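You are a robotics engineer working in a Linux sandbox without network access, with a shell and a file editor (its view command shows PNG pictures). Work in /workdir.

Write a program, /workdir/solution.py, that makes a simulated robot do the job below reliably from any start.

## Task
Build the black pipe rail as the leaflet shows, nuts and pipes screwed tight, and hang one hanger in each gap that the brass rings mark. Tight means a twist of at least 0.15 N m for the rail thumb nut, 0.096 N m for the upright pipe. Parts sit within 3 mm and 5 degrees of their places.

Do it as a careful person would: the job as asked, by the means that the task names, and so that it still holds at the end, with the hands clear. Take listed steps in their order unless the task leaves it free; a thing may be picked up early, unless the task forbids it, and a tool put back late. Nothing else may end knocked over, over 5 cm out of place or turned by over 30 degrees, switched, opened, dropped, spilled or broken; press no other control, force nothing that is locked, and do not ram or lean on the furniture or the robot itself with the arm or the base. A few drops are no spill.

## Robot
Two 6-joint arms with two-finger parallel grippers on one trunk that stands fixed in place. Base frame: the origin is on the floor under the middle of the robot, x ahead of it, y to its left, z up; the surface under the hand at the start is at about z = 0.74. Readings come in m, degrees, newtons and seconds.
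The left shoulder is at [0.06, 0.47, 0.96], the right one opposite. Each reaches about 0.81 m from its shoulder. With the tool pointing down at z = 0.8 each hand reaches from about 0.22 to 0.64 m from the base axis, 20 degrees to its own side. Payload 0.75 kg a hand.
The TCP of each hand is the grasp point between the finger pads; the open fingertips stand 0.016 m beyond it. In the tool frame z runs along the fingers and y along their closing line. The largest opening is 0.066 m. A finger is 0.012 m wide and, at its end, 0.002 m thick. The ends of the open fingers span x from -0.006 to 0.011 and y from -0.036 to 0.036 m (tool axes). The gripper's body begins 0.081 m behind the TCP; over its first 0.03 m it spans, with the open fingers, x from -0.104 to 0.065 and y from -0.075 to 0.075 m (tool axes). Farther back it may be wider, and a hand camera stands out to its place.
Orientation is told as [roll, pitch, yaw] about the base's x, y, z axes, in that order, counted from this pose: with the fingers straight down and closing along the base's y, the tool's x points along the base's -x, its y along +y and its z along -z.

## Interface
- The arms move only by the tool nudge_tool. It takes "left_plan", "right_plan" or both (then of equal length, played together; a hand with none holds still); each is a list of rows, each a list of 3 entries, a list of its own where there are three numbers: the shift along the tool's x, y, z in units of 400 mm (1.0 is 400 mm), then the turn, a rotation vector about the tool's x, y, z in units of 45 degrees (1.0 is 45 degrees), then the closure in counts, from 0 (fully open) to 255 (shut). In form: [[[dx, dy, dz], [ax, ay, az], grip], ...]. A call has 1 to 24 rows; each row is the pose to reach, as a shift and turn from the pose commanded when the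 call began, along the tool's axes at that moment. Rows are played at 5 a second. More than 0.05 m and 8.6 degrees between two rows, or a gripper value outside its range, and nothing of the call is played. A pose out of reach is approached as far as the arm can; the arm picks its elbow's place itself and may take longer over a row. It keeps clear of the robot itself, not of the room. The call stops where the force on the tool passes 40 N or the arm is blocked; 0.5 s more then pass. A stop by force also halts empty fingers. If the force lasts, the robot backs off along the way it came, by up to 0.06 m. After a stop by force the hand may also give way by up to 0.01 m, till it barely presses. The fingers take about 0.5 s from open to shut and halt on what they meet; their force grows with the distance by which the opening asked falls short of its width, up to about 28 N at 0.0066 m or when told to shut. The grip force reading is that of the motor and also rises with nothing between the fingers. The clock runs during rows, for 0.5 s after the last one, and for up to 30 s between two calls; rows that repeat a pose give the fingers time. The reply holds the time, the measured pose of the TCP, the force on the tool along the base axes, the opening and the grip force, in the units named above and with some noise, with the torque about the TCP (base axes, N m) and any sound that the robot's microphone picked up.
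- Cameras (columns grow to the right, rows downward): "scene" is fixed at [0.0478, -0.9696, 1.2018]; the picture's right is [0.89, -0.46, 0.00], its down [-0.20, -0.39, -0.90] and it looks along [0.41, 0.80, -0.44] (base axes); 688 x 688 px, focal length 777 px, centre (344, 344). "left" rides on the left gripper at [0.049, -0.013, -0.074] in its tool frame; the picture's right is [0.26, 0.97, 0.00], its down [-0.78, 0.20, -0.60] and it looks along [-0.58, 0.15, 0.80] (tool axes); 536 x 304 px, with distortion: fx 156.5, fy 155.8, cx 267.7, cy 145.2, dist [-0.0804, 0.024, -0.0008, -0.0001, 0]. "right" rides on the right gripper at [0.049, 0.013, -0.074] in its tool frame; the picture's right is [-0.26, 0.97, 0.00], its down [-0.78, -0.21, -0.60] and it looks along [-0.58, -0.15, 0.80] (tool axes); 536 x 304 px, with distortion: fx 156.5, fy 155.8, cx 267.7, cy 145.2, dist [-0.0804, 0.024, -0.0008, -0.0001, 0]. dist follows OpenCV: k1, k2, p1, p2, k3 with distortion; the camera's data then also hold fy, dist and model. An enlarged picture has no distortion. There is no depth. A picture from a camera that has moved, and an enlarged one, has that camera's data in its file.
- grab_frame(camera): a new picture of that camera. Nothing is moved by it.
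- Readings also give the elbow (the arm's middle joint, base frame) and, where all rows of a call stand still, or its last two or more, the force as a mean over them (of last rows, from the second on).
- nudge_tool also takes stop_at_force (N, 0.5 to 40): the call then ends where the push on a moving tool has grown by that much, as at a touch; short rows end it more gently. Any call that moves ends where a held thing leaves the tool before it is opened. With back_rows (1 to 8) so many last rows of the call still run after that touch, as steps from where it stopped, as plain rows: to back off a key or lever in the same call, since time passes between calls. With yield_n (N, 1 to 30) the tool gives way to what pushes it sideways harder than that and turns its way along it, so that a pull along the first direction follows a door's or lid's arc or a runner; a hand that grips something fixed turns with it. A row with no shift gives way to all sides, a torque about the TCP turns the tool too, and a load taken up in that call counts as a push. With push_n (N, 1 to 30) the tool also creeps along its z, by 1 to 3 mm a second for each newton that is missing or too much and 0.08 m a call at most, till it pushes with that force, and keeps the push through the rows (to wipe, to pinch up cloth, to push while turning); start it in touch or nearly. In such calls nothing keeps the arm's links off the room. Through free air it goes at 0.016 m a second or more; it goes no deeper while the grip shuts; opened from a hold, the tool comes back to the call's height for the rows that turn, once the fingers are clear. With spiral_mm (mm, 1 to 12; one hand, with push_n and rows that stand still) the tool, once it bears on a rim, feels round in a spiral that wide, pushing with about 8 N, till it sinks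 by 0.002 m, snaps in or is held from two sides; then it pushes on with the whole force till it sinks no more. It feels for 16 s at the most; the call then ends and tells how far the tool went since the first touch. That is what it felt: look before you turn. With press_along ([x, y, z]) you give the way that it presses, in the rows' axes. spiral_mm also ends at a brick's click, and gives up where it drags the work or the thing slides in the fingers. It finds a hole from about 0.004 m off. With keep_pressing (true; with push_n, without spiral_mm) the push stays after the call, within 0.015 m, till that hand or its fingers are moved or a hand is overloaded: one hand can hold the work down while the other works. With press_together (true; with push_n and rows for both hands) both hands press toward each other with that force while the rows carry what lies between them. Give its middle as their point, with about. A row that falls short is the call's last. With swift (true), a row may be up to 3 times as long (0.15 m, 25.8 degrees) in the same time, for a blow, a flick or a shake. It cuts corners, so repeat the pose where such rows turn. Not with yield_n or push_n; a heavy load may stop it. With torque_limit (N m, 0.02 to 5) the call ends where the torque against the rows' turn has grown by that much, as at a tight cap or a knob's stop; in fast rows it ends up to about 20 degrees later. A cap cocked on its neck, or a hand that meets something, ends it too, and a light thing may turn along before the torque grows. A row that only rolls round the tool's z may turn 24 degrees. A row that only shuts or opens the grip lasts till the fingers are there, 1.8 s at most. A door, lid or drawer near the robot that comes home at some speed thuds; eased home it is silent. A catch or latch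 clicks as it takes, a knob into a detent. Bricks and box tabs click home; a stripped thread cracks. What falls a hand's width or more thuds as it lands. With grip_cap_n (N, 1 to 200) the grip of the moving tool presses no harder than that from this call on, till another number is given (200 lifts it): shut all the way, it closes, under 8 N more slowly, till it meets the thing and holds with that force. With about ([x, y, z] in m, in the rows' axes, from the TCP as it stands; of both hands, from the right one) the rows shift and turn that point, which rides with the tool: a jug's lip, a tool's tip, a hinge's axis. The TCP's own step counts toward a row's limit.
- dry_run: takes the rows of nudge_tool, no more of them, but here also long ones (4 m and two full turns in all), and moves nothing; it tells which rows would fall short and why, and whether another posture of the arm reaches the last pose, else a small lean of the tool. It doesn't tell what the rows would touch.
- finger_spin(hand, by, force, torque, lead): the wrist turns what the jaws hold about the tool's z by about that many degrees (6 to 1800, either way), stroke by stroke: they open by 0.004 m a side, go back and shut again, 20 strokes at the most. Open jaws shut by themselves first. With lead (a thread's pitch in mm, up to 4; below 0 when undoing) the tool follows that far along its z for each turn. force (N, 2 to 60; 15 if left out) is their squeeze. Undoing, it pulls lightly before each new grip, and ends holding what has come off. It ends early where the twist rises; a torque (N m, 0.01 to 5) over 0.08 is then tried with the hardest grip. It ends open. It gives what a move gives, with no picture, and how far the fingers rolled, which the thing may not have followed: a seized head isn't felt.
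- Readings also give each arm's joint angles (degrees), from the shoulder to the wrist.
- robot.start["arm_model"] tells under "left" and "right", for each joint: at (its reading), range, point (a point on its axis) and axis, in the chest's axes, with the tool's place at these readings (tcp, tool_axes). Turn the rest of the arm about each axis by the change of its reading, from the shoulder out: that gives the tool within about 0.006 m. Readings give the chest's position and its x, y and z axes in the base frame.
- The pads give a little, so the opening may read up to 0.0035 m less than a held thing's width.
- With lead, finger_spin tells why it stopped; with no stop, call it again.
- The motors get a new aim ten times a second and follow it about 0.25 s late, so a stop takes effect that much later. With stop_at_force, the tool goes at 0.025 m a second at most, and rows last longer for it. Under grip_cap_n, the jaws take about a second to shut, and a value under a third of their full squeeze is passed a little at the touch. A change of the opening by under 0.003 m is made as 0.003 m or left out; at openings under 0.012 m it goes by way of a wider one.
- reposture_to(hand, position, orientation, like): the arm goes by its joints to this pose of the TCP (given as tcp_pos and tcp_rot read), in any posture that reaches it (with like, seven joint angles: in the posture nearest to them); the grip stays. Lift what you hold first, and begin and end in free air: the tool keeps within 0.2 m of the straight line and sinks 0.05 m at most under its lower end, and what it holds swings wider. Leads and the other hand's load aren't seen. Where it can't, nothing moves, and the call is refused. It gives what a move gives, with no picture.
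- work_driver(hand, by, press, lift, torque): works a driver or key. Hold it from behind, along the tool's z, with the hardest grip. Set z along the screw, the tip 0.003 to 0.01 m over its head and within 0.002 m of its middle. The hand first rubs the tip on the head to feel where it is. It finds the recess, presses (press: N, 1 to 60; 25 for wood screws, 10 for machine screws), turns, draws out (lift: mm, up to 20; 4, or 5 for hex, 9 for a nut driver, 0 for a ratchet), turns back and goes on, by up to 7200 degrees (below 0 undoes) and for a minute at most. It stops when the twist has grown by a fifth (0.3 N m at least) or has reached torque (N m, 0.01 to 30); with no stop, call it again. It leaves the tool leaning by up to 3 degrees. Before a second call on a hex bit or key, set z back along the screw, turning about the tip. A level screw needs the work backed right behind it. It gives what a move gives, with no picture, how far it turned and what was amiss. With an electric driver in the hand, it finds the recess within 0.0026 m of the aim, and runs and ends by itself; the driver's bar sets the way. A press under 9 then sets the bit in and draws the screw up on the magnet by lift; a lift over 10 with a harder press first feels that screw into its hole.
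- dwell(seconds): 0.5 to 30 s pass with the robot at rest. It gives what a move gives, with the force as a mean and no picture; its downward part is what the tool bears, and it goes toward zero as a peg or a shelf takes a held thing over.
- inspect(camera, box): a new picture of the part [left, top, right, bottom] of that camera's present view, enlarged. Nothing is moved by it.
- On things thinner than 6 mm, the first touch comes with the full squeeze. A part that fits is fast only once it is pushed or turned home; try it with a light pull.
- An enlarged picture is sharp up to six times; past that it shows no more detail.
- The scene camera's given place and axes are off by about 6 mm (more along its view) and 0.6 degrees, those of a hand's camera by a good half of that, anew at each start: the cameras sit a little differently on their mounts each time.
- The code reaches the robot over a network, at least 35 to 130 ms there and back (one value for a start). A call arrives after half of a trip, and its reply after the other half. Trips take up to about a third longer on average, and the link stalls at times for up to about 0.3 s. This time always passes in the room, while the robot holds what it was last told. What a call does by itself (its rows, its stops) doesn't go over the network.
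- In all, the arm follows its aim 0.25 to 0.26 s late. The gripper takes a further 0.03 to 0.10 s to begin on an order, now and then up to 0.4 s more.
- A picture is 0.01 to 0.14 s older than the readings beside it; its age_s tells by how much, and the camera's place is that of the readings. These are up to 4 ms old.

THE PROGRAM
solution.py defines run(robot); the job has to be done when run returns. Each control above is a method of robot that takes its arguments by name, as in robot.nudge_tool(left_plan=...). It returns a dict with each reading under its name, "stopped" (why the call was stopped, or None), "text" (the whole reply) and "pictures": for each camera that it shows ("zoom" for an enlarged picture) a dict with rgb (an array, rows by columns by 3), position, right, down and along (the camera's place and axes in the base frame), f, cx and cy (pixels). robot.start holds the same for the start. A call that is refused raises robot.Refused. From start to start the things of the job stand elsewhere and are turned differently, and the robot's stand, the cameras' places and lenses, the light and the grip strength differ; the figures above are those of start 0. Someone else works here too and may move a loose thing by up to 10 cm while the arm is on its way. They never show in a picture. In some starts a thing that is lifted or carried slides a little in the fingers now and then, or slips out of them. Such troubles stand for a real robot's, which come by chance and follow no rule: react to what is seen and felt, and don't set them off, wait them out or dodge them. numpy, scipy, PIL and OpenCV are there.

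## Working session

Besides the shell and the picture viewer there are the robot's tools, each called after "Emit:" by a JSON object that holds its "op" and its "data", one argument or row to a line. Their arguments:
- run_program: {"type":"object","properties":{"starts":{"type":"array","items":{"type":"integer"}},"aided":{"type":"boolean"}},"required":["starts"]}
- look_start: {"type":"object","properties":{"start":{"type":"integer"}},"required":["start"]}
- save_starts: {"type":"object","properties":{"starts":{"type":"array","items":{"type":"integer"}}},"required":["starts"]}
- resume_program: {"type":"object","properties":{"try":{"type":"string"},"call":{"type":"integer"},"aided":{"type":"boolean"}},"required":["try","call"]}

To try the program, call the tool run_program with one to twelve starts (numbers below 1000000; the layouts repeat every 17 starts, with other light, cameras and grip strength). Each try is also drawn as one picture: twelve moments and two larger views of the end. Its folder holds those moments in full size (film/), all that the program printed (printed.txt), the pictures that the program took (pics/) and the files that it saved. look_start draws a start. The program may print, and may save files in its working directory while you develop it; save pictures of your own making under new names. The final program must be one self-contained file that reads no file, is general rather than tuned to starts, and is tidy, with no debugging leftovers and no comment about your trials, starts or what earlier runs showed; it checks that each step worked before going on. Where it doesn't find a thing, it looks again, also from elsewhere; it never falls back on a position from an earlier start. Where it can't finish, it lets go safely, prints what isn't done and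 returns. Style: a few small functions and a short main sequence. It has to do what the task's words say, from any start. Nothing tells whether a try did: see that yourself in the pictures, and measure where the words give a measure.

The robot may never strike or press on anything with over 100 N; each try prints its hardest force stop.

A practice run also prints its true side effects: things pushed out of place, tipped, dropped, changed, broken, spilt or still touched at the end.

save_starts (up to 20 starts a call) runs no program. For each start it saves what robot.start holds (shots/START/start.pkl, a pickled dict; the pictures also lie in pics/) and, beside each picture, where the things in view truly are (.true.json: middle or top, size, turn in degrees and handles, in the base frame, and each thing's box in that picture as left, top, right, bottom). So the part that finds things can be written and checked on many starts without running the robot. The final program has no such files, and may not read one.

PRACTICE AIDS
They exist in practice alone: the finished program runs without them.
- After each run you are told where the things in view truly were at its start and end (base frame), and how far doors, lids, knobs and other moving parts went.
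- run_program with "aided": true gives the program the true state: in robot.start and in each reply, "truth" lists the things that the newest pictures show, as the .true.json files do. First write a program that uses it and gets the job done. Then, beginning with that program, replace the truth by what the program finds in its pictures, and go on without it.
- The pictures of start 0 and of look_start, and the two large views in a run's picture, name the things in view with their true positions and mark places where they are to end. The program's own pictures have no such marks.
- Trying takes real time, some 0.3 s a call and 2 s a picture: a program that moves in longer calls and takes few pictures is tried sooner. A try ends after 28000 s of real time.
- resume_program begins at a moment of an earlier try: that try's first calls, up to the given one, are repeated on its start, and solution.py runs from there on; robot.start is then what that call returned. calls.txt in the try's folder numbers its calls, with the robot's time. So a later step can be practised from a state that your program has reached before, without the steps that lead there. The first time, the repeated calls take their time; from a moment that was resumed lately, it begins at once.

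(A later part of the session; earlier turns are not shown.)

```bash
cd /workdir/dev; cat geo.py parts.py arm.py
```

```text
from collections import Counter, namedtuple

import cv2
import numpy as np
from numpy.linalg import inv, norm
from scipy.spatial import ConvexHull
from scipy.spatial.distance import cdist
from scipy.spatial.transform import Rotation

MM = 0.001
DEG = np.pi / 180


# ---------------------------------------------------------------- poses

def pose(x=0.0, y=0.0, z=0.0, roll=0.0, pitch=0.0, yaw=0.0):
    """A 4 x 4 pose from metres and degrees about the fixed x, y and z axes."""
    T = np.eye(4)
    T[:3, :3] = Rotation.from_euler("xyz", [roll, pitch, yaw], degrees=True).as_matrix()
    T[:3, 3] = x, y, z
    return T


def from_vector(v):
    """A pose from a shift and a rotation vector."""
    T = np.eye(4)
    T[:3, :3] = cv2.Rodrigues(np.array(v[3:], float))[0]
    T[:3, 3] = v[:3]
    return T


def to_vector(T):
    return np.r_[T[:3, 3], Rotation.from_matrix(T[:3, :3]).as_rotvec()]


def apply(T, points):
    return np.asarray(points) @ T[:3, :3].T + T[:3, 3]


def unit(v):
    return v / (norm(v, axis=-1, keepdims=True) + 1e-12)


def yaw_of(T):
    return np.arctan2(T[1, 0], T[0, 0]) / DEG


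def level(T):
    return pose(*T[:3, 3], yaw=yaw_of(T))


def above(T, mm):
    return pose(z=mm * MM) @ T


DOWN = pose(pitch=180)


# ---------------------------------------------------------------- shapes

class Shape:
    """Edges, rods whose outline depends on the eye, and convex solids that hide things.

    An edge is a point, its tangent and, if it shows only against the background, the normals of its two faces."""

    def __init__(self, edges=(), rods=(), solids=()):
        self.edges = np.reshape(edges, (-1, 4, 3))
        self.rods = list(rods)
        self.solids = list(solids)

    def __add__(self, other):
        return Shape(np.r_[self.edges, other.edges], self.rods + other.rods, self.solids + other.solids)

    def at(self, T):
        edges = self.edges @ T[:3, :3].T + np.outer([1, 0, 0, 0], T[:3, 3])
        return Shape(edges, [(apply(T, axis), r) for axis, r in self.rods], [planes @ inv(T) for planes in self.solids])

    def outline(self, eye):
        """All edge points and tangents for an eye, hidden ones included."""
        edges = [self.edges[((eye - self.edges[:, :1]) * self.edges[:, 2:]).sum(2).prod(1) <= 0, :2]]
        for axis, r in self.rods:
            along = unit(axis[-1] - axis[0])
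            out = eye - axis[0] - (eye - axis[0]) @ along * along
            c = min(r / norm(out), 1.0)
            for side in (1, -1):
                rim = r * (c * unit(out) + side * np.sqrt(1 - c * c) * np.cross(along, unit(out)))
                edges.append(np.stack([axis + rim, np.broadcast_to(along, axis.shape)], 1))
        edges = np.concatenate(edges)
        return edges[:, 0], edges[:, 1]

    def points(self):
        """Points all over the shape."""
        return self.outline(np.array([1.0, 1.0, 9.0]))[0]

    def distance(self, points):
        """How near the nearest of the points comes to the solids."""
        return min((points @ planes[:, :3].T + planes[:, 3]).max(1).min() for planes in self.solids)

    def hides(self, points, eye):
        """Which of the points lie behind one of the solids."""
        hidden = np.zeros(len(points), bool)
        rays = unit(eye - points)
        for planes in self.solids:
            depth = points @ planes[:, :3].T + planes[:, 3] + 0.1 * MM
            slope = rays @ planes[:, :3].T + 1e-12
            enter = np.where(slope < 0, -depth / slope, 0).max(1)
            leave = np.where(slope > 0, -depth / slope, np.inf).min(1)
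            hidden |= np.minimum(leave, norm(eye - points, axis=1)) > np.maximum(enter, 0)
        return hidden


def solid(corners):
    return Shape(solids=[np.unique(ConvexHull(np.array(corners) * MM).equations.round(9), axis=0)])


def line(*corners, step=3, face=0):
    """Straight edges through the corners; like all shapes, given in mm. They may run round a face that looks up (1) or down (-1)."""
    edges = []
    for a, b in zip(np.array(corners[:-1], float), np.array(corners[1:], float)):
        n = max(round(norm(b - a) / step), 1)
        normals = (0, 0, face), np.cross(b - a, (0, 0, face))
        edges += [(MM * (a + (b - a) * (k + 0.5) / n), unit(b - a), *normals) for k in range(n)]
    return Shape(edges)


def circle(r, z, x=0, y=0, n=48):
    a = np.arange(n) * 2 * np.pi / n
    c, s = np.cos(a), np.sin(a)
    return Shape(np.stack([MM * np.c_[x + r * c, y + r * s, z + 0 * c], np.c_[-s, c, 0 * c], *np.zeros((2, n, 3))], 1))


def rod(r, z0, z1, x=0, y=0, n=10):
    """An upright cylinder without its rims."""
    axis = MM * np.c_[np.full(n, x), np.full(n, y), z0 + (z1 - z0) * (np.arange(n) + 0.5) / n]
    return Shape(rods=[(axis, r * MM)]) + solid([p for z in (z0, z1) for p in circle(r, z, x, y, 24).edges[:, 0] / MM])


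def plank(length, width, thickness, step):
    """A board with its top at z = 0 and the edges of that top."""
    top = [(length / 2 * i, width / 2 * j, 0) for i, j in ((1, 1), (-1, 1), (-1, -1), (1, -1), (1, 1))]
    return line(*top, step=step, face=1) + solid(top + [(x, y, -thickness) for x, y, _ in top])


def strip(right, left, thickness):
    """A flat strip about z = 0 between two chains of corners."""
    edges = [line(*[(x, y, face * thickness / 2) for x, y in chain[::face]], face=face)
             for chain in (right, left[::-1]) for face in (1, -1)]
    return join(edges + [solid([(x, y, z * thickness / 2) for x, y in right[k:k + 2] + left[k:k + 2] for z in (1, -1)])
                         for k in range(len(right) - 1)])


def join(shapes):
    return sum(shapes, Shape())


# ---------------------------------------------------------------- pictures

class Picture:
    """An undistorted picture, the camera's pose, and what stands in its way (in the camera's frame)."""

    def __init__(self, shot, camera, screen=Shape()):
        self.rgb, self.camera, self.screen = shot["rgb"], camera, screen
        self.f, self.centre = shot["f"], np.array([shot["cx"], shot["cy"]]) - 0.5
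        r, g, b = cv2.split(cv2.GaussianBlur(self.rgb.astype(np.float32), (0, 0), 0.8))
        grey = 0.3 * r + 0.59 * g + 0.11 * b
        colour = cv2.merge([grey, 1.5 * (r - g), 0.75 * ((r + g) / 2 - b)])
        scale = 8 * (cv2.dilate(grey, np.ones((9, 9))) + 30)[..., None]
        gx, gy = cv2.Sobel(colour, -1, 1, 0) / scale, cv2.Sobel(colour, -1, 0, 1) / scale
        self.tensor = cv2.merge([(gx * gx).sum(2), (gx * gy).sum(2), (gy * gy).sum(2)])

    def pixels(self, points):
        local = (points - self.camera[:3, 3]) @ self.camera[:3, :3]
        return self.centre + self.f * local[..., :2] / np.maximum(local[..., 2:], 1e-4)

    def normals(self, points, tangents):
        t = unit(self.pixels(points + 0.1 * MM * tangents) - self.pixels(points))
        return np.stack([t[..., 1], -t[..., 0]], -1)

    def shows(self, points):
        uv = self.pixels(points)
        seen = ((uv > 2) & (uv < np.array(self.rgb.shape[1::-1]) - 3)).all(1)
        seen[seen] = ~self.screen.hides(apply(inv(self.camera), points[seen]), np.zeros(3))
        return seen

    def edges(self, shape, T):
        """The shape's edge points and tangents, in its own frame, that show with the shape at T."""
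        eye = apply(inv(T), self.camera[:3, 3])
        points, tangents = shape.outline(eye)
        seen = self.shows(apply(T, points))
        seen[seen] = ~shape.hides(points[seen], eye)
        return points[seen], tangents[seen]

    def contrast(self, uv, n):
        """How strong an edge with the normal n is at the pixels uv."""
        xx, xy, yy = np.moveaxis(cv2.remap(self.tensor, uv.astype(np.float32), None, cv2.INTER_LINEAR), -1, 0)
        across = xx * n[..., 0] ** 2 + 2 * xy * n[..., 0] * n[..., 1] + yy * n[..., 1] ** 2
        return np.sqrt(np.maximum(across - 3 * (xx + yy - across), 0))

    def nearest_edges(self, uv, n, reach):
        """The offset along n of the best edge near each pixel, and its weight."""
        d = np.arange(-reach - 1, reach + 1.1, 0.5)
        s = self.contrast(uv[:, None] + d[:, None] * n[:, None], n[:, None])
        before, here, after = s[:, :-2], s[:, 1:-1], s[:, 2:]
        weight = ((here > before) & (here >= after)) * edge_worth(here)
        best = np.arange(len(uv)), (weight * np.exp(-(d[1:-1] / reach) ** 2)).argmax(1)
        bend = np.minimum(before[best] - 2 * here[best] + after[best], -1e-9)
        return d[1:-1][best[1]] + np.clip(0.25 * (before[best] - after[best]) / bend, -0.5, 0.5), weight[best]


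def edge_worth(contrast):
    return contrast ** 2 / (contrast ** 2 + 0.03 ** 2)


def match(picture, shape, T, reach):
    """Pairs the shape's edge points with edges of the picture: points, pixels, normals and weights."""
    points, tangents = picture.edges(shape, T)
    if not len(points):
        return points, np.zeros((0, 2)), np.zeros((0, 2)), np.zeros(0)
    uv, n = picture.pixels(apply(T, points)), picture.normals(apply(T, points), tangents @ T[:3, :3].T)
    offset, weight = picture.nearest_edges(uv, n, reach)
    return points, uv + offset[:, None] * n, n, weight


def adjust(misses, weights, x, spread, reach):
    """Robust least squares of the pixel misses(x), with x held near zero by its spread. Gives x and its covariance."""
    for _ in range(3):
        r = misses(x)
        J = np.array([(misses(x + 1e-3 * step) - r) / 1e-3 for step in np.diag(spread)]).T
        w = 0.5 * weights / (1 + (3 * r / reach) ** 2) ** 2
        information = J.T @ (J * w[:, None]) + np.eye(len(x))
        x = x - spread * np.linalg.solve(information, J.T @ (w * r) + x / spread)
    return x, inv(information) * np.outer(spread, spread)


def refine(pictures, shape, guess, spread, reaches=(6, 4, 3, 2, 2)):
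    """The pose near the guess at which the shape's edges lie on those of the pictures, and the share that do."""
    x, spread = np.zeros(6), np.array(spread) * np.repeat([MM, DEG], 3)
    for reach in reaches:
        pairs = [match(picture, shape, guess @ from_vector(x), reach) for picture in pictures]
        weights = np.concatenate([pair[3] for pair in pairs])

        def misses(x):
            T = guess @ from_vector(x)
            return np.concatenate([((picture.pixels(apply(T, points)) - uv) * n).sum(1)
                                   for picture, (points, uv, n, _) in zip(pictures, pairs)])
        x, _ = adjust(misses, weights, x, spread, reach)
    return guess @ from_vector(x), (weights * (abs(misses(x)) < 1.2)).sum() / max(len(weights), 20)


def scores(picture, shape, T, shifts):
    """How well the shape fits the picture at T plus each of the shifts."""
    points, tangents = picture.edges(shape, T)
    if len(points) < 10:
        return np.zeros(len(shifts))
    points, tangents = apply(T, points), tangents @ T[:3, :3].T
    n = picture.normals(points, tangents)
    return np.concatenate([edge_worth(picture.contrast(picture.pixels(points + some[:, None]), n)).sum(1)
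                           for some in np.array_split(shifts, len(shifts) // 4000 + 1)])


def search(pictures, shape, guess, span, turns=(0,), step=None):
    """The best pose on a grid of shifts within span (mm along the guess's axes) and of turns about its z."""
    step = step or max(1.5 * norm(p.camera[:3, 3] - guess[:3, 3]) / p.f / MM for p in pictures)
    grid = np.meshgrid(*[np.arange(-(s // step), s // step + 1) * step * MM for s in span])
    shifts = np.stack(grid, -1).reshape(-1, 3) @ guess[:3, :3].T
    table = np.array([sum(scores(p, shape, guess @ pose(yaw=turn), shifts) for p in pictures) for turn in turns])
    turn, shift = np.unravel_index(table.argmax(), table.shape)
    return pose(*shifts[shift]) @ guess @ pose(yaw=turns[turn])
from geo import *

# ---------------------------------------------------------------- the parts, each with its origin under its middle

TABLE = 0.74
TRAY = 0.744
TRAY_RIM = 0.753
BOARD = 0.021
SEAT = 0.0012
THREAD = 0.0045
POST = 0.125
STUD = 0.028


def finger(side, gap):
    """One finger in the tool frame: the edges near its tip and its bulk."""
    def out(points):
        return [(x, side * (y + gap / 2 / MM), z) for x, y, z in points]
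    blade = [(9.2, -0.3, 17), (-2.3, -0.3, 17), (9.2, 3, 17), (-2.3, 3, 17), (20, 4, -36), (20, 26, -36),
             (-29, 6, -58), (-29, 34, -58)]
    root = [(x, y, z) for x, z in ((20, -36), (29, -48), (29, -58), (24, -80), (-29, -80), (-29, -58)) for y in (6, 35)]
    edges = line(*out([(8.2, 0, 16), (-1.6, 0, 16), (-14.3, 3.4, -20)]), step=2) + line(*out([(8.2, 2.3, 16), (15.6, 17.5, -20)]))
    return edges, solid(out(blade)) + solid(out(root))


def fingers(gap):
    return finger(1, gap)[1] + finger(-1, gap)[1]


def stud(x, y):
    return rod(3, 0, 20, x, y, n=8) + circle(2, 22.2, x, y, n=12)


PLANK = plank(339.4, 139.4, 20, step=6)
BASE = PLANK + join(stud(x, y) for x in (-125, 125) for y in (-28, 28))
FLANGE = (circle(38, 0) + circle(38, 5) + rod(38, 0, 5, n=2) + rod(13.9, 5, 17, n=4) + circle(13.9, 17, n=32)
          + circle(10.15, 17, n=32) + circle(3.55, 5, 0, 28, n=20) + circle(3.55, 5, 0, -28, n=20))
NUT = (circle(11.6, 21) + circle(3.3, 21, n=24) + rod(11.6, 10, 21, n=5) + circle(11.6, 10, n=32) + rod(7.9, 0, 10, n=4)
       + circle(7.9, 0, n=20) + circle(3.3, 0, n=12))
COLLAR = circle(12.85, 20) + circle(9.2, 20) + rod(12.85, 0, 20) + circle(12.85, 0, n=32)
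PIPE = rod(8.4, 1.5, 148, n=30) + circle(6.9, 150, n=32) + circle(8.4, 1.5, n=20)
BRACE = (plank(295.7, 44, 10, step=5) + circle(9.6, 0, 125) + circle(9.6, 0, -125)).at(pose(z=10 * MM))
SHAPES = {"flange": FLANGE, "nut": NUT, "pipe": PIPE, "collar": COLLAR, "brace": BRACE}
PALM = solid([(x, y, z) for x in (-104, 65) for y in (-75, 75) for z in (-81, -300)])
CAMERA = solid([(x, y, z) for x in (25, 75) for y in (-38, 38) for z in (-62, -100)])


def band(r, z0, z1, x=0):
    return rod(r, z0, z1, x, n=(z1 - z0 + 1) // 2) + circle(r, z0, x, n=24) + circle(r, z1, x, n=24)


RINGS = join(band(10.3, z - 1, z + 1) for z in range(-64, 65, 32))
TUBE = rod(8.4, -98, 98, n=50) + RINGS + join(band(13, z, z + 6) for z in (-104, 98)) + rod(11.4, -117, -104) + rod(11.4, 104, 117)
RAIL = TUBE.at(pose(z=28 * MM, pitch=90)) + band(13.8, 0, 14, 125) + band(13.8, 0, 14, -125)

ARC = np.linspace(-38, 180, 11) * DEG
BOW = strip([(-5, 49), (-69, 21), (-75, 14), (-75, 0), (75, 0), (75, 14), (69, 21), (5, 49)],
            [(0, 41), (-66, 14), (-68, 12), (-68, 6), (68, 6), (68, 12), (66, 14), (0, 41)], 5)
HOOK = strip([(5, 49), (3, 59.5), *zip(18 * np.cos(ARC), 87 + 18 * np.sin(ARC))],
             [(-5, 49), (-3, 63), *zip(12.5 * np.cos(ARC), 87 + 12.5 * np.sin(ARC))], 5)
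HANGER = (BOW + HOOK).at(pose(roll=90))
from parts import *

# ---------------------------------------------------------------- an arm

OPEN = 66
JOINTS = [0, 1, 3, 4, 5, 6]
PLAY = np.array([0.27, 0.72, 0.5, 0.14, 0.17, 0.36])   # degrees that a joint's aim leads it by, for its friction
SAG = np.array([0, 0.115, 0.1, 0, 0, 0])               # degrees a joint gives for each N m of the arm's weight
ERROR_SPREAD = np.r_[[3, 1, 1, 4, 3, 4], [4 * MM] * 3, [0.35 * DEG] * 3]
Load = namedtuple("Load", "name held width home")


class Trouble(Exception):
    """A step did not work."""


def camera_pose(shot):
    T = pose(*shot["position"])
    T[:3, :3] = Rotation.from_matrix(np.array([shot["right"], shot["down"], shot["along"]]).T).as_matrix()
    return T


class Arm:
    """An arm with its camera. Poses are true ones: the joints' and the camera mount's errors are taken out."""

    def __init__(self, robot, side):
        self.robot, self.side = robot, side
        model, chest = robot.start["arm_model"][side], np.array(robot.start["chest position"])
        self.axes = unit(np.array(model["axis"])[JOINTS])
        self.pivots = np.array(model["point"])[JOINTS] + chest
        self.limits = np.array(model["range"])[JOINTS]
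        self.rest = np.array(model["at"])[JOINTS]
        self.rest_tool = pose(*(model["tcp"] + chest))
        self.rest_tool[:3, :3] = Rotation.from_matrix(np.array(model["tool_axes"]).T).as_matrix()
        self.lens = robot.start["pictures"][side]
        self.mount = inv(self.rest_tool) @ camera_pose(self.lens)
        self.mount[:3, 3] = 0.0486, np.copysign(0.0129, self.mount[1, 3]), -0.074
        self.lens_offset = self.lens["position"] - (self.rest_tool @ self.mount)[:3, 3]
        self.errors = np.zeros(12)
        self.angles, self.slack, self.closure, self.still, self.load = self.rest.copy(), np.zeros(6), 0, True, None
        self.note(robot.start)

    # kinematics

    def chain(self, angles):
        """The tool's pose, and the joints' axes and pivots."""
        T, axes, pivots = np.eye(4), [], []
        for axis, pivot, turn in zip(self.axes, self.pivots, (angles - self.rest) * DEG):
            axes.append(T[:3, :3] @ axis)
            pivots.append(apply(T, pivot))
            joint = from_vector(np.r_[0, 0, 0, axis * turn])
            joint[:3, 3] = pivot - joint[:3, :3] @ pivot
            T = T @ joint
        return T @ self.rest_tool, np.array(axes), np.array(pivots)

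    def solve(self, goal, angles):
        """The joint angles near the given ones that bring the tool to the goal, or None."""
        for _ in range(40):
            T, axes, pivots = self.chain(angles)
            miss = np.r_[goal[:3, 3] - T[:3, 3], to_vector(goal @ inv(T))[3:]]
            if abs(miss).max() < 1e-6:
                return angles
            step = np.linalg.lstsq(np.c_[np.cross(axes, T[:3, 3] - pivots), axes].T, miss, rcond=None)[0] / DEG
            angles = (angles + step * min(1, 25 / abs(step).max()) + 180) % 360 - 180
            angles[2] = max(angles[2], 5)
        return None

    def angles_for(self, goal, near=None):
        """The readings at which the tool truly is at the goal, or None."""
        if near is None:
            near = np.array([self.heading(apply(goal, (0, 0, -0.2))) * self.axes[0, 2], 30, 80, 0, 60, 0])
            near[5] = yaw_of(inv(self.chain(near)[0]) @ goal) * np.sign(self.axes[5] @ self.rest_tool[:3, 2])
        angles = self.solve(goal, near + self.errors[:6])
        if angles is not None and angles[4] < 0:
            angles = self.solve(goal, angles * (1, 1, 1, 1, -1, 1) + (0, 0, 0, 180, 0, 180) + 0.01)
        if angles is not None and (abs(angles - self.errors[:6] - self.limits.mean(1)) < np.ptp(self.limits, axis=1) / 2 - 2).all():
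            return angles - self.errors[:6]
        return None

    def reaching(self, goal, near=None):
        angles = self.angles_for(goal, near)
        if angles is None:
            raise Trouble(f"the {self.side} hand does not reach {goal[:3, 3].round(3)}")
        return angles

    def sag(self, angles):
        T, axes, pivots = self.chain(angles)
        weights = [((pivots[1] + pivots[2]) / 2, 7.8), ((pivots[2] + pivots[4]) / 2, 8.8), (apply(T, [0, 0, -0.12]), 7.8)]
        moments = [sum(np.cross(p - pivots[j], [0, 0, -w]) @ axes[j] for p, w in weights[j - 1:]) for j in (1, 2)]
        return SAG * np.r_[0, moments, 0, 0, 0]

    @property
    def tool(self):
        return self.chain(self.angles + self.errors[:6])[0]

    def camera(self, angles, errors):
        return self.chain(angles + errors[:6])[0] @ from_vector(errors[6:]) @ self.mount

    # readings

    def note(self, reply):
        self.reply, self.gap = reply, reply[self.side + "_finger_gap"]
        self.force, self.twist = np.array(reply[self.side + "_force"]), reply[self.side + "_moment"][2]
        read = pose(*reply[self.side + "_tcp_pos"], *reply[self.side + "_tcp_rot"]) @ DOWN
        self.note_pose(read, np.array(reply[self.side + "_joint angles"])[JOINTS])

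    def note_pose(self, read, rough):
        fine = self.solve(read, rough)
        angles = rough if fine is None or abs(fine - rough).max() > 1 else fine
        self.slack = self.slack - (angles - self.angles)
        self.angles = angles

    def settle(self):
        if not self.still:
            self.note(self.robot.dwell(seconds=0.5))
            self.still = True

    def look(self, points=None, margin=10 * MM, load=Shape()):
        """A picture of these points and a margin round them, or of the whole view; load is what the hand holds."""
        self.settle()
        box = [0, 0, *self.lens["rgb"].shape[1::-1]]
        if points is not None:
            local = apply(inv(self.camera(self.angles, self.errors)), np.reshape(points, (-1, 3)))
            local[:, 2] = np.maximum(local[:, 2], 0.4 * norm(local, axis=1))
            uv = cv2.projectPoints(local, np.zeros(3), np.zeros(3), np.diag([1.0, 1, 1]), np.array(self.lens["dist"]))[0]
            uv = uv[:, 0] * self.lens["f"] + [self.lens["cx"], self.lens["cy"]]
            half = np.maximum(np.ptp(uv, axis=0) / 2 + margin * self.lens["f"] / local[:, 2].min(), 26)
            half = np.minimum(half, np.array(box[2:]) / 2)
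            middle = np.clip((uv.min(0) + uv.max(0)) / 2, half, box[2:] - half)
            box = [int(v) for v in np.r_[middle - half, middle + half]]
        shot = self.robot.inspect(camera=self.side, box=box)["pictures"]["zoom"]
        self.note_pose(pose(*-self.lens_offset) @ camera_pose(shot) @ inv(self.mount), self.angles)
        screen = (fingers(self.gap) + load).at(inv(from_vector(self.errors[6:]) @ self.mount))
        picture = Picture(shot, self.camera(self.angles, self.errors), screen)
        picture.angles = self.angles
        return picture

    # motion

    def play(self, aims, may_stop=False, **options):
        """Sends rows: the joints' aims, without the sag. Tells whether the call was stopped."""
        start = self.angles + self.slack
        aims = [(start + aims[0]) / 2] * int(abs(self.slack).max() > 1.5) + aims
        origin = inv(self.chain(start - self.sag(start))[0])
        steps = [to_vector(origin @ self.chain(aim - self.sag(aim))[0]) for aim in aims]
        rows = [[list(step[:3] / 0.4), list(step[3:] / DEG / 45), self.closure] for step in steps]
        reply = self.robot.nudge_tool(**{self.side + "_plan": rows}, **options)
        self.slack, self.still = aims[-1] - self.angles, False
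        self.note(reply)
        if "commanded pose is now the measured one" in reply["text"]:
            self.slack = self.sag(self.angles)
        self.slack += 0.15 * np.clip(np.clip(self.slack, -PLAY, PLAY) - self.slack, -1, 1)
        if reply["stopped"] and not may_stop:
            raise Trouble(reply["stopped"].split(";")[0])
        return bool(reply["stopped"])

    def follow(self, path, **options):
        """Moves through the joint angles of the path; each joint's aim leads it by its play."""
        for first in range(0, len(path), 23):
            aims, here, slack = [], self.angles, np.clip(self.slack, -PLAY, PLAY)
            for angles in path[first:first + 23]:
                slack = np.clip(slack + 2 * PLAY * (angles - here) / 0.15, -PLAY, PLAY)
                aims.append(angles + slack)
                here = angles
            if self.play(aims, **options):
                return

    def path_to(self, goal, step=30 * MM):
        """Joint angles along the straight line to the goal."""
        start, end, path = self.tool[:3, 3], self.reaching(goal), []
        turns = [self.chain(self.angles + (end - self.angles) * k / 8)[0] for k in range(9)]
        turn = 8 * max(norm(to_vector(inv(a) @ b)[3:]) for a, b in zip(turns, turns[1:])) / DEG
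        n = int(max(norm(goal[:3, 3] - start) / step, turn / min(6.5, step / MM / 2))) + 1
        for share in np.arange(1, n + 1) / n:
            rough = self.angles + (end - self.angles) * share
            T = self.chain(rough + self.errors[:6])[0]
            T[:3, 3] = start + (goal[:3, 3] - start) * share
            angles = self.angles_for(T, rough)
            path.append(rough if angles is None else angles)
        return path

    def move(self, goal, step=30 * MM):
        self.follow(self.path_to(goal, step))

    def drawn_in(self, T):
        """The pose, moved toward the shoulder as far as is needed to reach it."""
        wrist = apply(T, [0, 0, -0.2]) - self.pivots[1]
        over = max(norm(wrist[:2]) - np.sqrt(0.595 ** 2 - wrist[2] ** 2), 0)
        return pose(*-over * unit(wrist[:2])) @ T

    def travel(self, goal, height):
        """Goes up to that height, across, and down to the goal."""
        for T in (self.tool, goal):
            if T[2, 3] < height - 5 * MM:
                self.move(self.drawn_in(pose(z=height - T[2, 3]) @ T))
        self.move(goal)

    def heading(self, point):
        return np.arctan2(*(point[:2] - self.pivots[0, :2])[::-1]) / DEG

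    def miss(self, goal):
        """How far the tool is off the goal: across and up in mm, and turned in degrees."""
        shift = (goal[:3, 3] - self.tool[:3, 3]) / MM
        return np.array([norm(shift[:2]), abs(shift[2]), norm(to_vector(inv(self.tool) @ goal)[3:]) / DEG])

    def arrive(self, goal, within=(0.7, 1.0, 0.8)):
        """Comes to the goal from above, briskly and with every joint moving, again and again until it is that near."""
        end = self.reaching(goal)
        away = self.reaching(above(goal, 18), end) - end
        away += np.copysign(0.9, away)
        self.move(self.chain(end + away + self.errors[:6])[0])
        aim = end - np.copysign(PLAY, away)
        for k in range(12):
            self.play([aim + away] * 3 + [aim + away / 2, aim])
            if (self.miss(goal) < within).all():
                return
            aim = self.angles + self.slack + (end - self.angles) * max(1 / (k + 1), 0.4)

    def step(self, goal, leading=1):
        """Shifts the aim by what the tool is off a near goal. Joints that are not leading drop their lead and creep no further."""
        self.play([self.reaching(goal, self.angles) + self.slack * leading])

    def trace(self, goals):
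        """Steps through the poses, each time making up for the last miss. Tells whether it kept to them."""
        for goal in goals:
            for _ in range(4):
                self.step(goal)
                if self.miss(goal)[:2].max() < 1.8:
                    break
            print(' %.1f,%.1f'%tuple(self.miss(goal)[:2]),end='')
            if self.miss(goal)[:2].max() > 5:
                return False
        return True

    def roll(self, turn, pace=22, **options):
        """Turns the last joint alone. Tells whether something stopped it."""
        n = int(abs(turn) / pace) + 1
        aims = [self.angles + self.slack + np.r_[0, 0, 0, 0, 0, turn * (k + 1) / n] for k in range(n)]
        return self.play(aims, may_stop=True, **options)

    def grip(self, mm, leading=1):
        """Opens or shuts the fingers to this gap. Gives the gap that they come to."""
        self.closure = int(np.clip(255 * (1 - mm / 64.8), 0, 255))
        self.play([self.angles + self.slack * leading] * 2, may_stop=True)
        return self.gap / MM
```

```bash
cd /workdir/dev; cat see.py drag.py
```

```text
from arm import *

# ---------------------------------------------------------------- finding things

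def SEEN(arm,*a): getattr(arm.robot,'seen',lambda *a:0)(*a)
CELL = 2 * MM
AREA = np.stack(np.meshgrid(np.arange(0.16, 0.70, CELL), np.arange(-0.70, 0.50, CELL), indexing="ij"), -1)


def top_view(picture, z):
    """What the picture shows on the level z of the work area, as multiples of the table's colour; NaN where unseen."""
    points = np.dstack([AREA, np.full(AREA.shape[:2], z)])
    colours = cv2.remap(picture.rgb, picture.pixels(points).astype(np.float32), None, cv2.INTER_LINEAR) + 4.0
    seen = picture.shows(points.reshape(-1, 3)).reshape(AREA.shape[:2])
    green = (colours[..., 1] - colours[..., 0])[seen]
    table = np.median(colours[seen][green >= np.percentile(green, 85)], axis=0)
    return np.where(seen[..., None], colours / table, np.nan)


def warmth(colours):
    return (colours[..., 0] - colours[..., 2]) / (colours[..., 0] + colours[..., 2])


def oak(colours):
    return np.clip((warmth(colours) - 0.21) / 0.05, -1, 1)


def brass(colours):
    return np.maximum(warmth(colours) - 0.25, 0) / 0.15


def black(colours):
    return np.clip((0.6 - colours.max(-1)) / 0.15, -1, 1)


def bare(colours):
    return (colours[..., 0] < 1.07 * colours[..., 1]) & (colours[..., 1] > 0.45)


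def lying(length, radius):
    return pose(-length / 2 * MM, 0, radius * MM, pitch=90)


# A look is a patch of colour and the parts that it may be, each with the way that it rests and the turns to try.
Look = namedtuple("Look", "cue floor heights size yaws parts")
ANY_WAY, ROUND, UPRIGHT = range(-90, 90, 5), range(0, 360, 15), pose()
BASE_LOOK = Look(oak, TABLE + BOARD, [0], (0.34, 0.14), ANY_WAY, [])
RAIL_LOOK = Look(black, TRAY, [0.028], (0.27, 0.018), ANY_WAY, [])
LOOKS = [Look(oak, TRAY + 0.014, [0.01], (0.296, 0.044), ANY_WAY, [("brace", UPRIGHT, (-2, 0, 2))]),
         Look(black, TRAY, [0.005], (0.066, 0.066), [0], [("flange", UPRIGHT, ANY_WAY)]),
         Look(black, TRAY, [0.035, 0.09, 0.145], (0.014, 0.014), [0], [("pipe", UPRIGHT, [0])]),
         Look(brass, TRAY, [0.013], (0.02, 0.02), [0],
              [("collar", UPRIGHT, [0]), ("nut", UPRIGHT, [0]), ("nut", pose(z=21 * MM, roll=180), [0]),
               ("nut", lying(21, 11.6), ROUND), ("collar", lying(20, 12.85), ROUND)])]


def beyond_box(points, length, width):
    return np.maximum(abs(points[..., 0]) - length / 2, abs(points[..., 1]) - width / 2)


def cells_in(T):
    """The cells of the work area in the frame T."""
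    return (AREA - T[:2, 3]) @ T[:2, :2]


def box_sums(values, length, width, yaw):
    """For each cell, the sum of the values under a box round it, in square metres."""
    n = int(np.hypot(length, width) / 2 / CELL)
    near = np.dstack(np.mgrid[-n:n + 1, -n:n + 1]) * CELL @ pose(yaw=yaw)[:2, :2]
    box = np.clip(0.5 - beyond_box(near, length, width) / CELL, 0, 1)
    return cv2.filter2D(values, -1, box * length * width / box.sum(), borderType=cv2.BORDER_REPLICATE)


def standout(values, length, width, yaw, rim=0.024):
    """For each cell, by how much the values under a box exceed those round the box."""
    inner, outer = (box_sums(values, length + more, width + more, yaw) for more in (0, rim))
    return inner / (length * width) - (outer - inner) / (rim * (length + width + rim))


def spots(picture, look, where=True):
    """Yields the rough poses at which a part's colour stands out, the surest first."""
    levels = [np.nan_to_num(look.cue(top_view(picture, look.floor + height))) for height in look.heights]
    table = np.array([np.min([standout(level, *look.size, yaw) for level in levels], axis=0) for yaw in look.yaws]) * where
    while table.max() > 0.6:
        k, i, j = np.unravel_index(table.argmax(), table.shape)
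        T = pose(*AREA[i, j], look.floor, yaw=look.yaws[k])
        yield T
        table[:, beyond_box(cells_in(T), *look.size) < look.size[1] / 2] = 0


def spot_base(picture, work=BASE):
    """The base as one picture shows it, or None."""
    for T in spots(picture, BASE_LOOK):
        T, share = refine([picture], Shape(PLANK.edges, solids=work.solids), T, (15, 15, 15, 3, 3, 3), (12, 8, 6, 4, 3, 2))
        if share > 0.75:
            return T
    return None


def bare_table(pictures):
    return np.any([bare(top_view(picture, TABLE + 3 * MM)) for picture in pictures], axis=0)


def clutter(pictures, base):
    """1 for each cell where no picture shows the bare table or the base, and the x of the table's near edge."""
    free = bare_table(pictures) | (beyond_box(cells_in(base), 0.352, 0.152) < 0)
    edge = AREA[np.argmax(free[:, abs(AREA[0, :, 1] + 0.15) < 0.15].mean(1) > 0.5), 0, 0]
    free = np.where(AREA[..., 0] < edge + 2 * CELL, AREA[..., 0] > max(edge - 0.065, 0.205), free)
    return cv2.morphologyEx(1.0 - free, cv2.MORPH_OPEN, np.ones((5, 5))), edge


def hand_pose(x, y, z, yaw=0.0, tilt=0.0, roll=0.0):
    """The fingers point down, tilted away from the camera's side; at yaw 0 they close along y."""
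    return pose(x, y, z, roll, -tilt, yaw) @ DOWN


def views_over(arm, base, aside, lean, count=8):
    """Poses within reach, turned in all sorts of ways, with the camera above the base or that far toward the shoulder."""
    random, views = np.random.default_rng(0), []
    for _ in range(4000):
        leaning = len(views) * 2.4 + random.normal() * 10 * aside
        T = hand_pose(0, 0, 0, random.uniform(-180, 180), lean * np.cos(leaning) - 10, 1.1 * lean * np.sin(leaning))
        eye = apply(base, [random.uniform(-0.12, 0.12), 0, random.uniform(0.25, 0.31)])
        eye[:2] += random.uniform(0.5, 1) * aside * unit(arm.pivots[0, :2] - eye[:2])
        T[:3, 3] = eye - (T @ arm.mount)[:3, 3]
        ends = apply(inv(T @ arm.mount) @ base, [(0.15, 0, 0), (-0.15, 0, 0)])
        in_view = (abs(ends[:, 0]) < 1.2 * ends[:, 2]) & (abs(ends[:, 1] / ends[:, 2] + 0.45) < 0.4)
        angles = arm.angles_for(T) if in_view.any() and T[0, 3] < 0.54 and T[2, 3] > 0.94 + aside / 8 else None
        if angles is not None and angles[2] > 25 and abs(angles[3]) < 60:
            views.append((angles[5], T))
        if len(views) == count:
            break
    return [T for _, T in sorted(views, key=lambda view: view[0])]


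def facing(point, eye):
    """A pose at the point whose z looks at the eye."""
    T = pose(*point)
    T[:3, :3] = Rotation.align_vectors([eye - point], [(0, 0, 1)])[0].as_matrix()
    return T


def sight_ends(arm, work, base):
    """Close pictures of the work's ends, each with the work's pose as the camera has it."""
    whole = arm.look()
    if work is BASE:
        T = spot_base(whole)
    else:
        T = fit([whole], work, base, 50, range(-8, 9, 2), (8, 8, 15, 5, 5, 3), facing(apply(base, (0, 0, 0.04)), whole.camera[:3, 3]))[0]
    points = np.zeros((0, 3)) if T is None else whole.edges(work, T)[0]
    ends = [points[end * points[:, 0] > 0.07] for end in (1, -1)]
    pictures = [arm.look(apply(T, end), 15 * MM) for end in ends if len(end) > 20]
    if not pictures:
        return []
    T, share = refine(pictures, work, T, (8, 8, 8, 3, 3, 2), (10, 6, 4, 3, 2))
    SEEN(arm,pictures[0],work,T,share)
    return [(picture, inv(picture.camera) @ T) for picture in pictures if share > 0.58]


def sight_fingers(arm):
    """A picture of the open fingers, their edges, and the tool's pose as the camera has it."""
    tips = join(finger(side, arm.gap)[0] for side in (1, -1))
    picture = arm.look(apply(arm.tool, [(0, 0.04, 0.02), (0, -0.04, 0.02), (0, 0, -0.02)]))
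    picture.screen = Shape()
    T, share = refine([picture], tips, search([picture], tips, arm.tool, (12, 12, 12), step=0.8), (2, 2, 2, 0.3, 0.3, 0.3))
    SEEN(arm,picture,tips,T,share)
    arm.errors[6:9] += to_vector(inv(T) @ arm.tool)[:3]
    return picture, tips, inv(picture.camera) @ T


def fit_errors(arm, tips, sightings, work, base):
    """Sets the arm's errors so that all pictures agree. Gives the base's pose."""
    pictures = [tips[0]] + [picture for picture, _ in sightings]
    shapes = [tips[1]] + [work] * len(sightings)
    poses = [tips[0].camera @ tips[2]] + [picture.camera @ T for picture, T in sightings]
    poses[1:] = [T @ pose(yaw=180 * (T[:2, 0] @ base[:2, 0] < 0)) for T in poses[1:]]

    def place(x):
        for picture in pictures:
            picture.camera = arm.camera(picture.angles, x[:12])
        return [arm.chain(tips[0].angles + x[:6])[0]] + [base @ pose(*x[12:15], yaw=x[15])] * len(sightings)

    x = np.zeros(16)
    for reaches in ((300, 30, 8), (6,), (4,), (3,)):
        pairs = [match(*triple, reaches[-1]) for triple in zip(pictures, shapes, poses)]
        weights = np.concatenate([pair[3] for pair in pairs])

        def misses(x):
            return np.concatenate([((picture.pixels(apply(T, points)) - uv) * n).sum(1)
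                                   for picture, T, (points, uv, n, _) in zip(pictures, place(x), pairs)])
        for reach in reaches:
            x, cov = adjust(misses, weights, x, np.r_[ERROR_SPREAD, 0.03, 0.03, 1 * MM, 3], reach)
        poses = place(x)
    arm.errors = x[:12]
    e=x[:12].copy(); e[6:]*=np.repeat([1e3,1/DEG],3); print('cal',len(sightings),np.percentile(abs(misses(x))[weights>.5],[50,75,90]).round(2),e.round(2),(x[12:]*[1e3,1e3,1e3,1]).round(1))
    return poses[1]


def calibrate(arm, work, base, aside=0.0, lean=25):
    """Looks at the work from many sides to learn the arm's errors. Gives the base's pose as this arm has it."""
    sightings, tips = [], None
    for view in views_over(arm, base, aside, lean):
        arm.travel(view, 0.94 + aside / 4)
        tips = tips or sight_fingers(arm)
        sightings += sight_ends(arm, work, base)
    if len(sightings) < 7:
        raise Trouble("the base is not seen well")
    return fit_errors(arm, tips, sightings, work, pose(*base[:2, 3], TABLE + BOARD, yaw=yaw_of(base)))


SURVEY = [(0.36, -0.08, 15), (0.36, -0.28, 15), (0.52, -0.24, -30), (0.44, -0.48, -30), (0.36, -0.40, 15),
          (0.24, -0.52, 105), (0.36, -0.52, 105), (0.48, -0.52, 105), (0.40, -0.12, 105)]


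def fit(pictures, shape, guess, span, turns=(0,), spread=(5, 5, 5, 3, 3, 4), pivot=None):
    """The shape's pose within span mm of the guess and the share of its edges found. Span, turns and spread go by the pivot's axes."""
    inner = np.eye(4) if pivot is None else inv(pivot) @ guess
    T = search(pictures, shape.at(inner), guess @ inv(inner), (span, span, 0), turns)
    T, share = refine(pictures, shape.at(inner), T, spread, (10, 6, 4, 3, 2, 2))
    return T @ inner, share


def sight(arm, shape, guess, span=12, details=None, load=Shape(), **options):
    """Takes a close picture of the shape, or one of each set of points in details, and fits it there."""
    pictures = [arm.look(apply(guess, points), (span + 3) * MM, load) for points in details or [shape.points()]]
    T, share = fit(pictures, shape, guess, span, **options)
    for k,p in enumerate(pictures): SEEN(arm,p,shape,T,share,k+1-len(pictures))
    return T, share


def aboard(base, T, margin=0.0):
    return beyond_box(apply(inv(base), T[:3, 3]), 0.34, 0.14) < margin


def identify(arm, look, guess):
    """The part that best fits a close picture of the spot: its share of edges found, its name and its pose."""
    picture, found = arm.look(apply(guess, SHAPES[look.parts[0][0]].points()), 15 * MM), []
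    for name, rest, turns in look.parts:
        T, share = fit([picture], SHAPES[name].at(rest), guess, 12, turns, (5, 5, 5, 4, 4, 6))
        found.append((share * (abs(T[2, 3] - guess[2, 3]) < (0.006 if name == "pipe" else 0.012)), name, T @ rest))
        if found[-1][0] > 0.75:
            break
    best=max(found, key=lambda candidate: candidate[0]); SEEN(arm,picture,SHAPES[best[1]],best[2],best[0])
    return max(found, key=lambda candidate: candidate[0])


def loose_parts(arm, picture, base, work, things):
    """Adds the parts near the camera that are neither among the things nor built into the work."""
    eye = picture.camera[:3, 3]
    away = norm(AREA - eye[:2], axis=-1)
    near = (away < 0.25) & (AREA[..., 0] > 0.2) & (AREA[..., 1] < 0.05)
    for look in LOOKS:
        for guess in spots(picture, look, near & (away > max(look.heights) / 2)):
            raised = pose(*(base[2, 3] - look.floor) * (eye - guess[:3, 3]) / (eye[2] - look.floor)) @ guess
            guess = raised if aboard(base, raised) else guess
            built = work.at(base).hides(apply(guess, [(0, 0, look.heights[0] - 2 * MM)]), eye)[0]
            if not built and all(norm(middle_of(name, T) - guess[:2, 3]) > 0.018 for name, T in things):
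                share, name, T = identify(arm, look, guess)
                if share > (0.8 if name == "brace" else 0.6) and all(norm(middle_of(name, T) - middle_of(*thing)) > 0.015 for thing in things):
                    things.append((name, T))


def middle_of(name, T):
    return apply(T, SHAPES[name].points().mean(0) * (0, 0, 1))[:2]


def survey(arm, base, work, things, turn):
    """Looks at all that the arm can reach and adds the loose parts to the things, each as its name and pose. Gives the pictures."""
    pictures = []
    for x, y, yaw in SURVEY:
        arm.travel(arm.drawn_in(hand_pose(x, y, 1.02, yaw + turn, -15)), 1.02)
        pictures.append(arm.look())
        loose_parts(arm, pictures[-1], base, work, things)
    print('survey',' '.join('%s(%d,%d%s)'%(n[0],*T[:2,3]*1e3,' %.1f'%T[2,2] if T[2,2]<.98 else '') for n,T in sorted(things,key=lambda t:t[0])))
    return pictures


def find_base(arm, work, guess):
    """Looks for the base from above, first where it was. Of its two like poses, gives the one nearer to the guess."""
    for x, y, yaw in [(*guess[:2, 3], (yaw_of(guess) + 145) % 180 - 40), (0.38, -0.14, 0), (0.42, -0.16, 105), (0.4, -0.3, 105)]:
        arm.travel(arm.drawn_in(hand_pose(x, y, 1.02, yaw, -5)), 1.02)
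        T = spot_base(arm.look(), work)
        if T is not None:
            T = pose(*T[:2, 3], guess[2, 3], yaw=yaw_of(T) + 180 * (T[:2, 0] @ guess[:2, 0] < 0))
            return level(refine([arm.look(apply(T, PLANK.points()))], work, T, (8, 8, 0.5, 0.05, 0.05, 3), (12, 8, 6, 4, 3, 2))[0])
    raise Trouble("the base is not to be seen")
from see import *

# ---------------------------------------------------------------- planning how to slide the base; a place is its x, y and yaw

STUDS = np.array([(x, y) for x in (-POST, POST) for y in (-STUD, STUD)])
BRACE_ENDS = np.array([(-0.06, 0), (0.06, 0)])


def turned(vectors, yaw):
    c, s = np.cos(yaw * DEG), np.sin(yaw * DEG)
    return np.stack([vectors[..., 0] * c - vectors[..., 1] * s, vectors[..., 0] * s + vectors[..., 1] * c], -1)


def overreach(places, arm, points, reach, yaws, edge):
    """By how many metres the base at these places would be out of the arm's reach, turned away, or over the table's edge."""
    yaw = (places[:, 2] + 90) % 180 - 90
    over = [norm(places[:, :2] + turned(np.array(point), yaw) - arm.pivots[0, :2], axis=1) - reach for point in points]
    over += [0.003 * (yaws[0] - yaw), 0.003 * (yaw - yaws[1]), max(edge - 0.005, 0.265) - places[:, 0] + POST * np.cos(yaw * DEG)]
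    return np.maximum(over, 0).sum(0)


def trailed(places, moves):
    """Where the base comes to lie by the moves, each a point of the base and the shift of that point."""
    lever, shifts = turned(moves[:, :2], places[:, 2]), moves[:, 2:]
    swing = lever[:, 0] * shifts[:, 1] - lever[:, 1] * shifts[:, 0]
    yaw = places[:, 2] + swing / (0.145 ** 2 + (lever ** 2).sum(1)) / DEG
    return np.c_[places[:, :2] + lever + shifts - turned(moves[:, :2], yaw), yaw]


def plan_slide(obstacles, base, handles, shoulder, misplaced):
    """The moves by the handles that leave the base least misplaced and brush few things on the way."""
    brushed = np.array([box_sums(obstacles, 0.34, 0.14, yaw) + 0.1 * box_sums(obstacles, 0.37, 0.17, yaw)
                        for yaw in range(0, 180, 2)], np.float32)

    def toll(places):
        i, j = np.clip((places[:, :2] - AREA[0, 0]) / CELL + 0.5, 0, np.array(obstacles.shape) - 1).astype(int).T
        return 1 + 3e4 * brushed[np.round(places[:, 2] / 2).astype(int) % 90, i, j]
    moves = np.array([(*handle, *turned(np.array([0.016, 0]), way)) for handle in handles for way in range(0, 360, 30)])
    places, spent, plans = np.array([[*base[:2, 3], yaw_of(base)]]), np.zeros(1), np.zeros((1, 0), int)
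    best = (np.inf, [])
    for _ in range(40):
        total = spent + 2e4 * misplaced(places) + 30 * toll(places)
        best = min(best, (total.min(), list(plans[total.argmin()])))
        kept = np.argsort(total)[:2500]
        before, move = np.repeat(kept, len(moves)), np.tile(np.arange(len(moves)), len(kept))
        places = trailed(places[before], moves[move])
        stretch = norm(places[:, :2] + turned(moves[move, :2], places[:, 2]) - shoulder, axis=1)
        change = np.minimum(600 * norm(moves[plans[before, -1]] - moves[move], axis=1), 25) if plans.size else 120
        spent = spent[before] + toll(places) + change + 1e4 * (stretch > 0.655)
        order = np.argsort(spent)
        cells = np.round(np.c_[places / (0.008, 0.008, 4), move // 12][order]) @ (1, 1e3, 1e6, 1e9)
        kept = order[np.unique(cells, return_index=True)[1]]
        places, spent, plans = places[kept], spent[kept], np.c_[plans[before[kept]], move[kept]]
    return moves[best[1]]


def first_pull(base, plan):
    """The base's poses along as much of the plan as one grip can do, and a little further, since the soft arm trails."""
    moves = plan[np.cumsum(norm(plan - plan[0], axis=1) > 0.0165) == 0][:7]
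    places = [np.array([[*base[:2, 3], yaw_of(base)]])]
    for move in np.r_[moves, moves[-1:] * (1, 1, 0.4, 0.4)]:
        places.append(trailed(places[-1], move[None]))
    return [pose(x, y, base[2, 3], yaw=yaw) for x, y, yaw in np.concatenate(places)]


def stud_holds(arm, path, stud):
    """The tool's poses that take a stud along the path: the fingers close along the pull and lean as far as the reach needs."""
    points = np.array([apply(T, (*stud, 0)) for T in path])
    stretch = norm(points[:, :2] - arm.pivots[0, :2], axis=1).max()
    tilt, heading = np.arcsin(np.clip((stretch - 0.53) / 0.21, 0, 0.6)) / DEG, arm.heading(points[0])
    turn = (np.arctan2(*(points[-1] - points[0])[1::-1]) / DEG - heading) % 180 - 90
    hand = hand_pose(0, 0, (13 + tilt / 6) * MM, heading, tilt) @ pose(yaw=-turn) @ pose(-3 * MM, 0, -10 * MM)
    return [pose(*point) @ hand for point in points]


def brace_holds(arm, path, end):
    """The tool's poses that take the brace along the path, with the hand's long side toward the farther pipe."""
    return [T @ hand_pose(end[0] / 2, 0, 54 * MM, 180 * (end[0] > 0)) for T in path]


def pull(arm, holds, opening):
    """Grips at the first pose and moves through the others; the soft arm sinks as it pushes, so it aims higher then."""
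    outward = unit(holds[-1][:2, 3] - holds[0][:2, 3]) @ unit(holds[0][:2, 3] - arm.pivots[0, :2])
    arm.grip(opening)
    arm.travel(arm.drawn_in(above(holds[0], 40)), 0.96)
    arm.arrive(holds[0], (1.5, 2, 3))
    if arm.grip(0) > 3:
        g=arm.gap
        arm.follow([arm.reaching(above(hold, 5 * outward), arm.angles) for hold in holds[1:]], may_stop=True)
        print('  pulled',((arm.tool-holds[-1])[:3,3]*1e3).round(),arm.force,'gap',g,arm.gap)
    arm.grip(opening, leading=0)
    arm.move(arm.drawn_in(above(arm.tool, 40)))
    arm.grip(OPEN)
```

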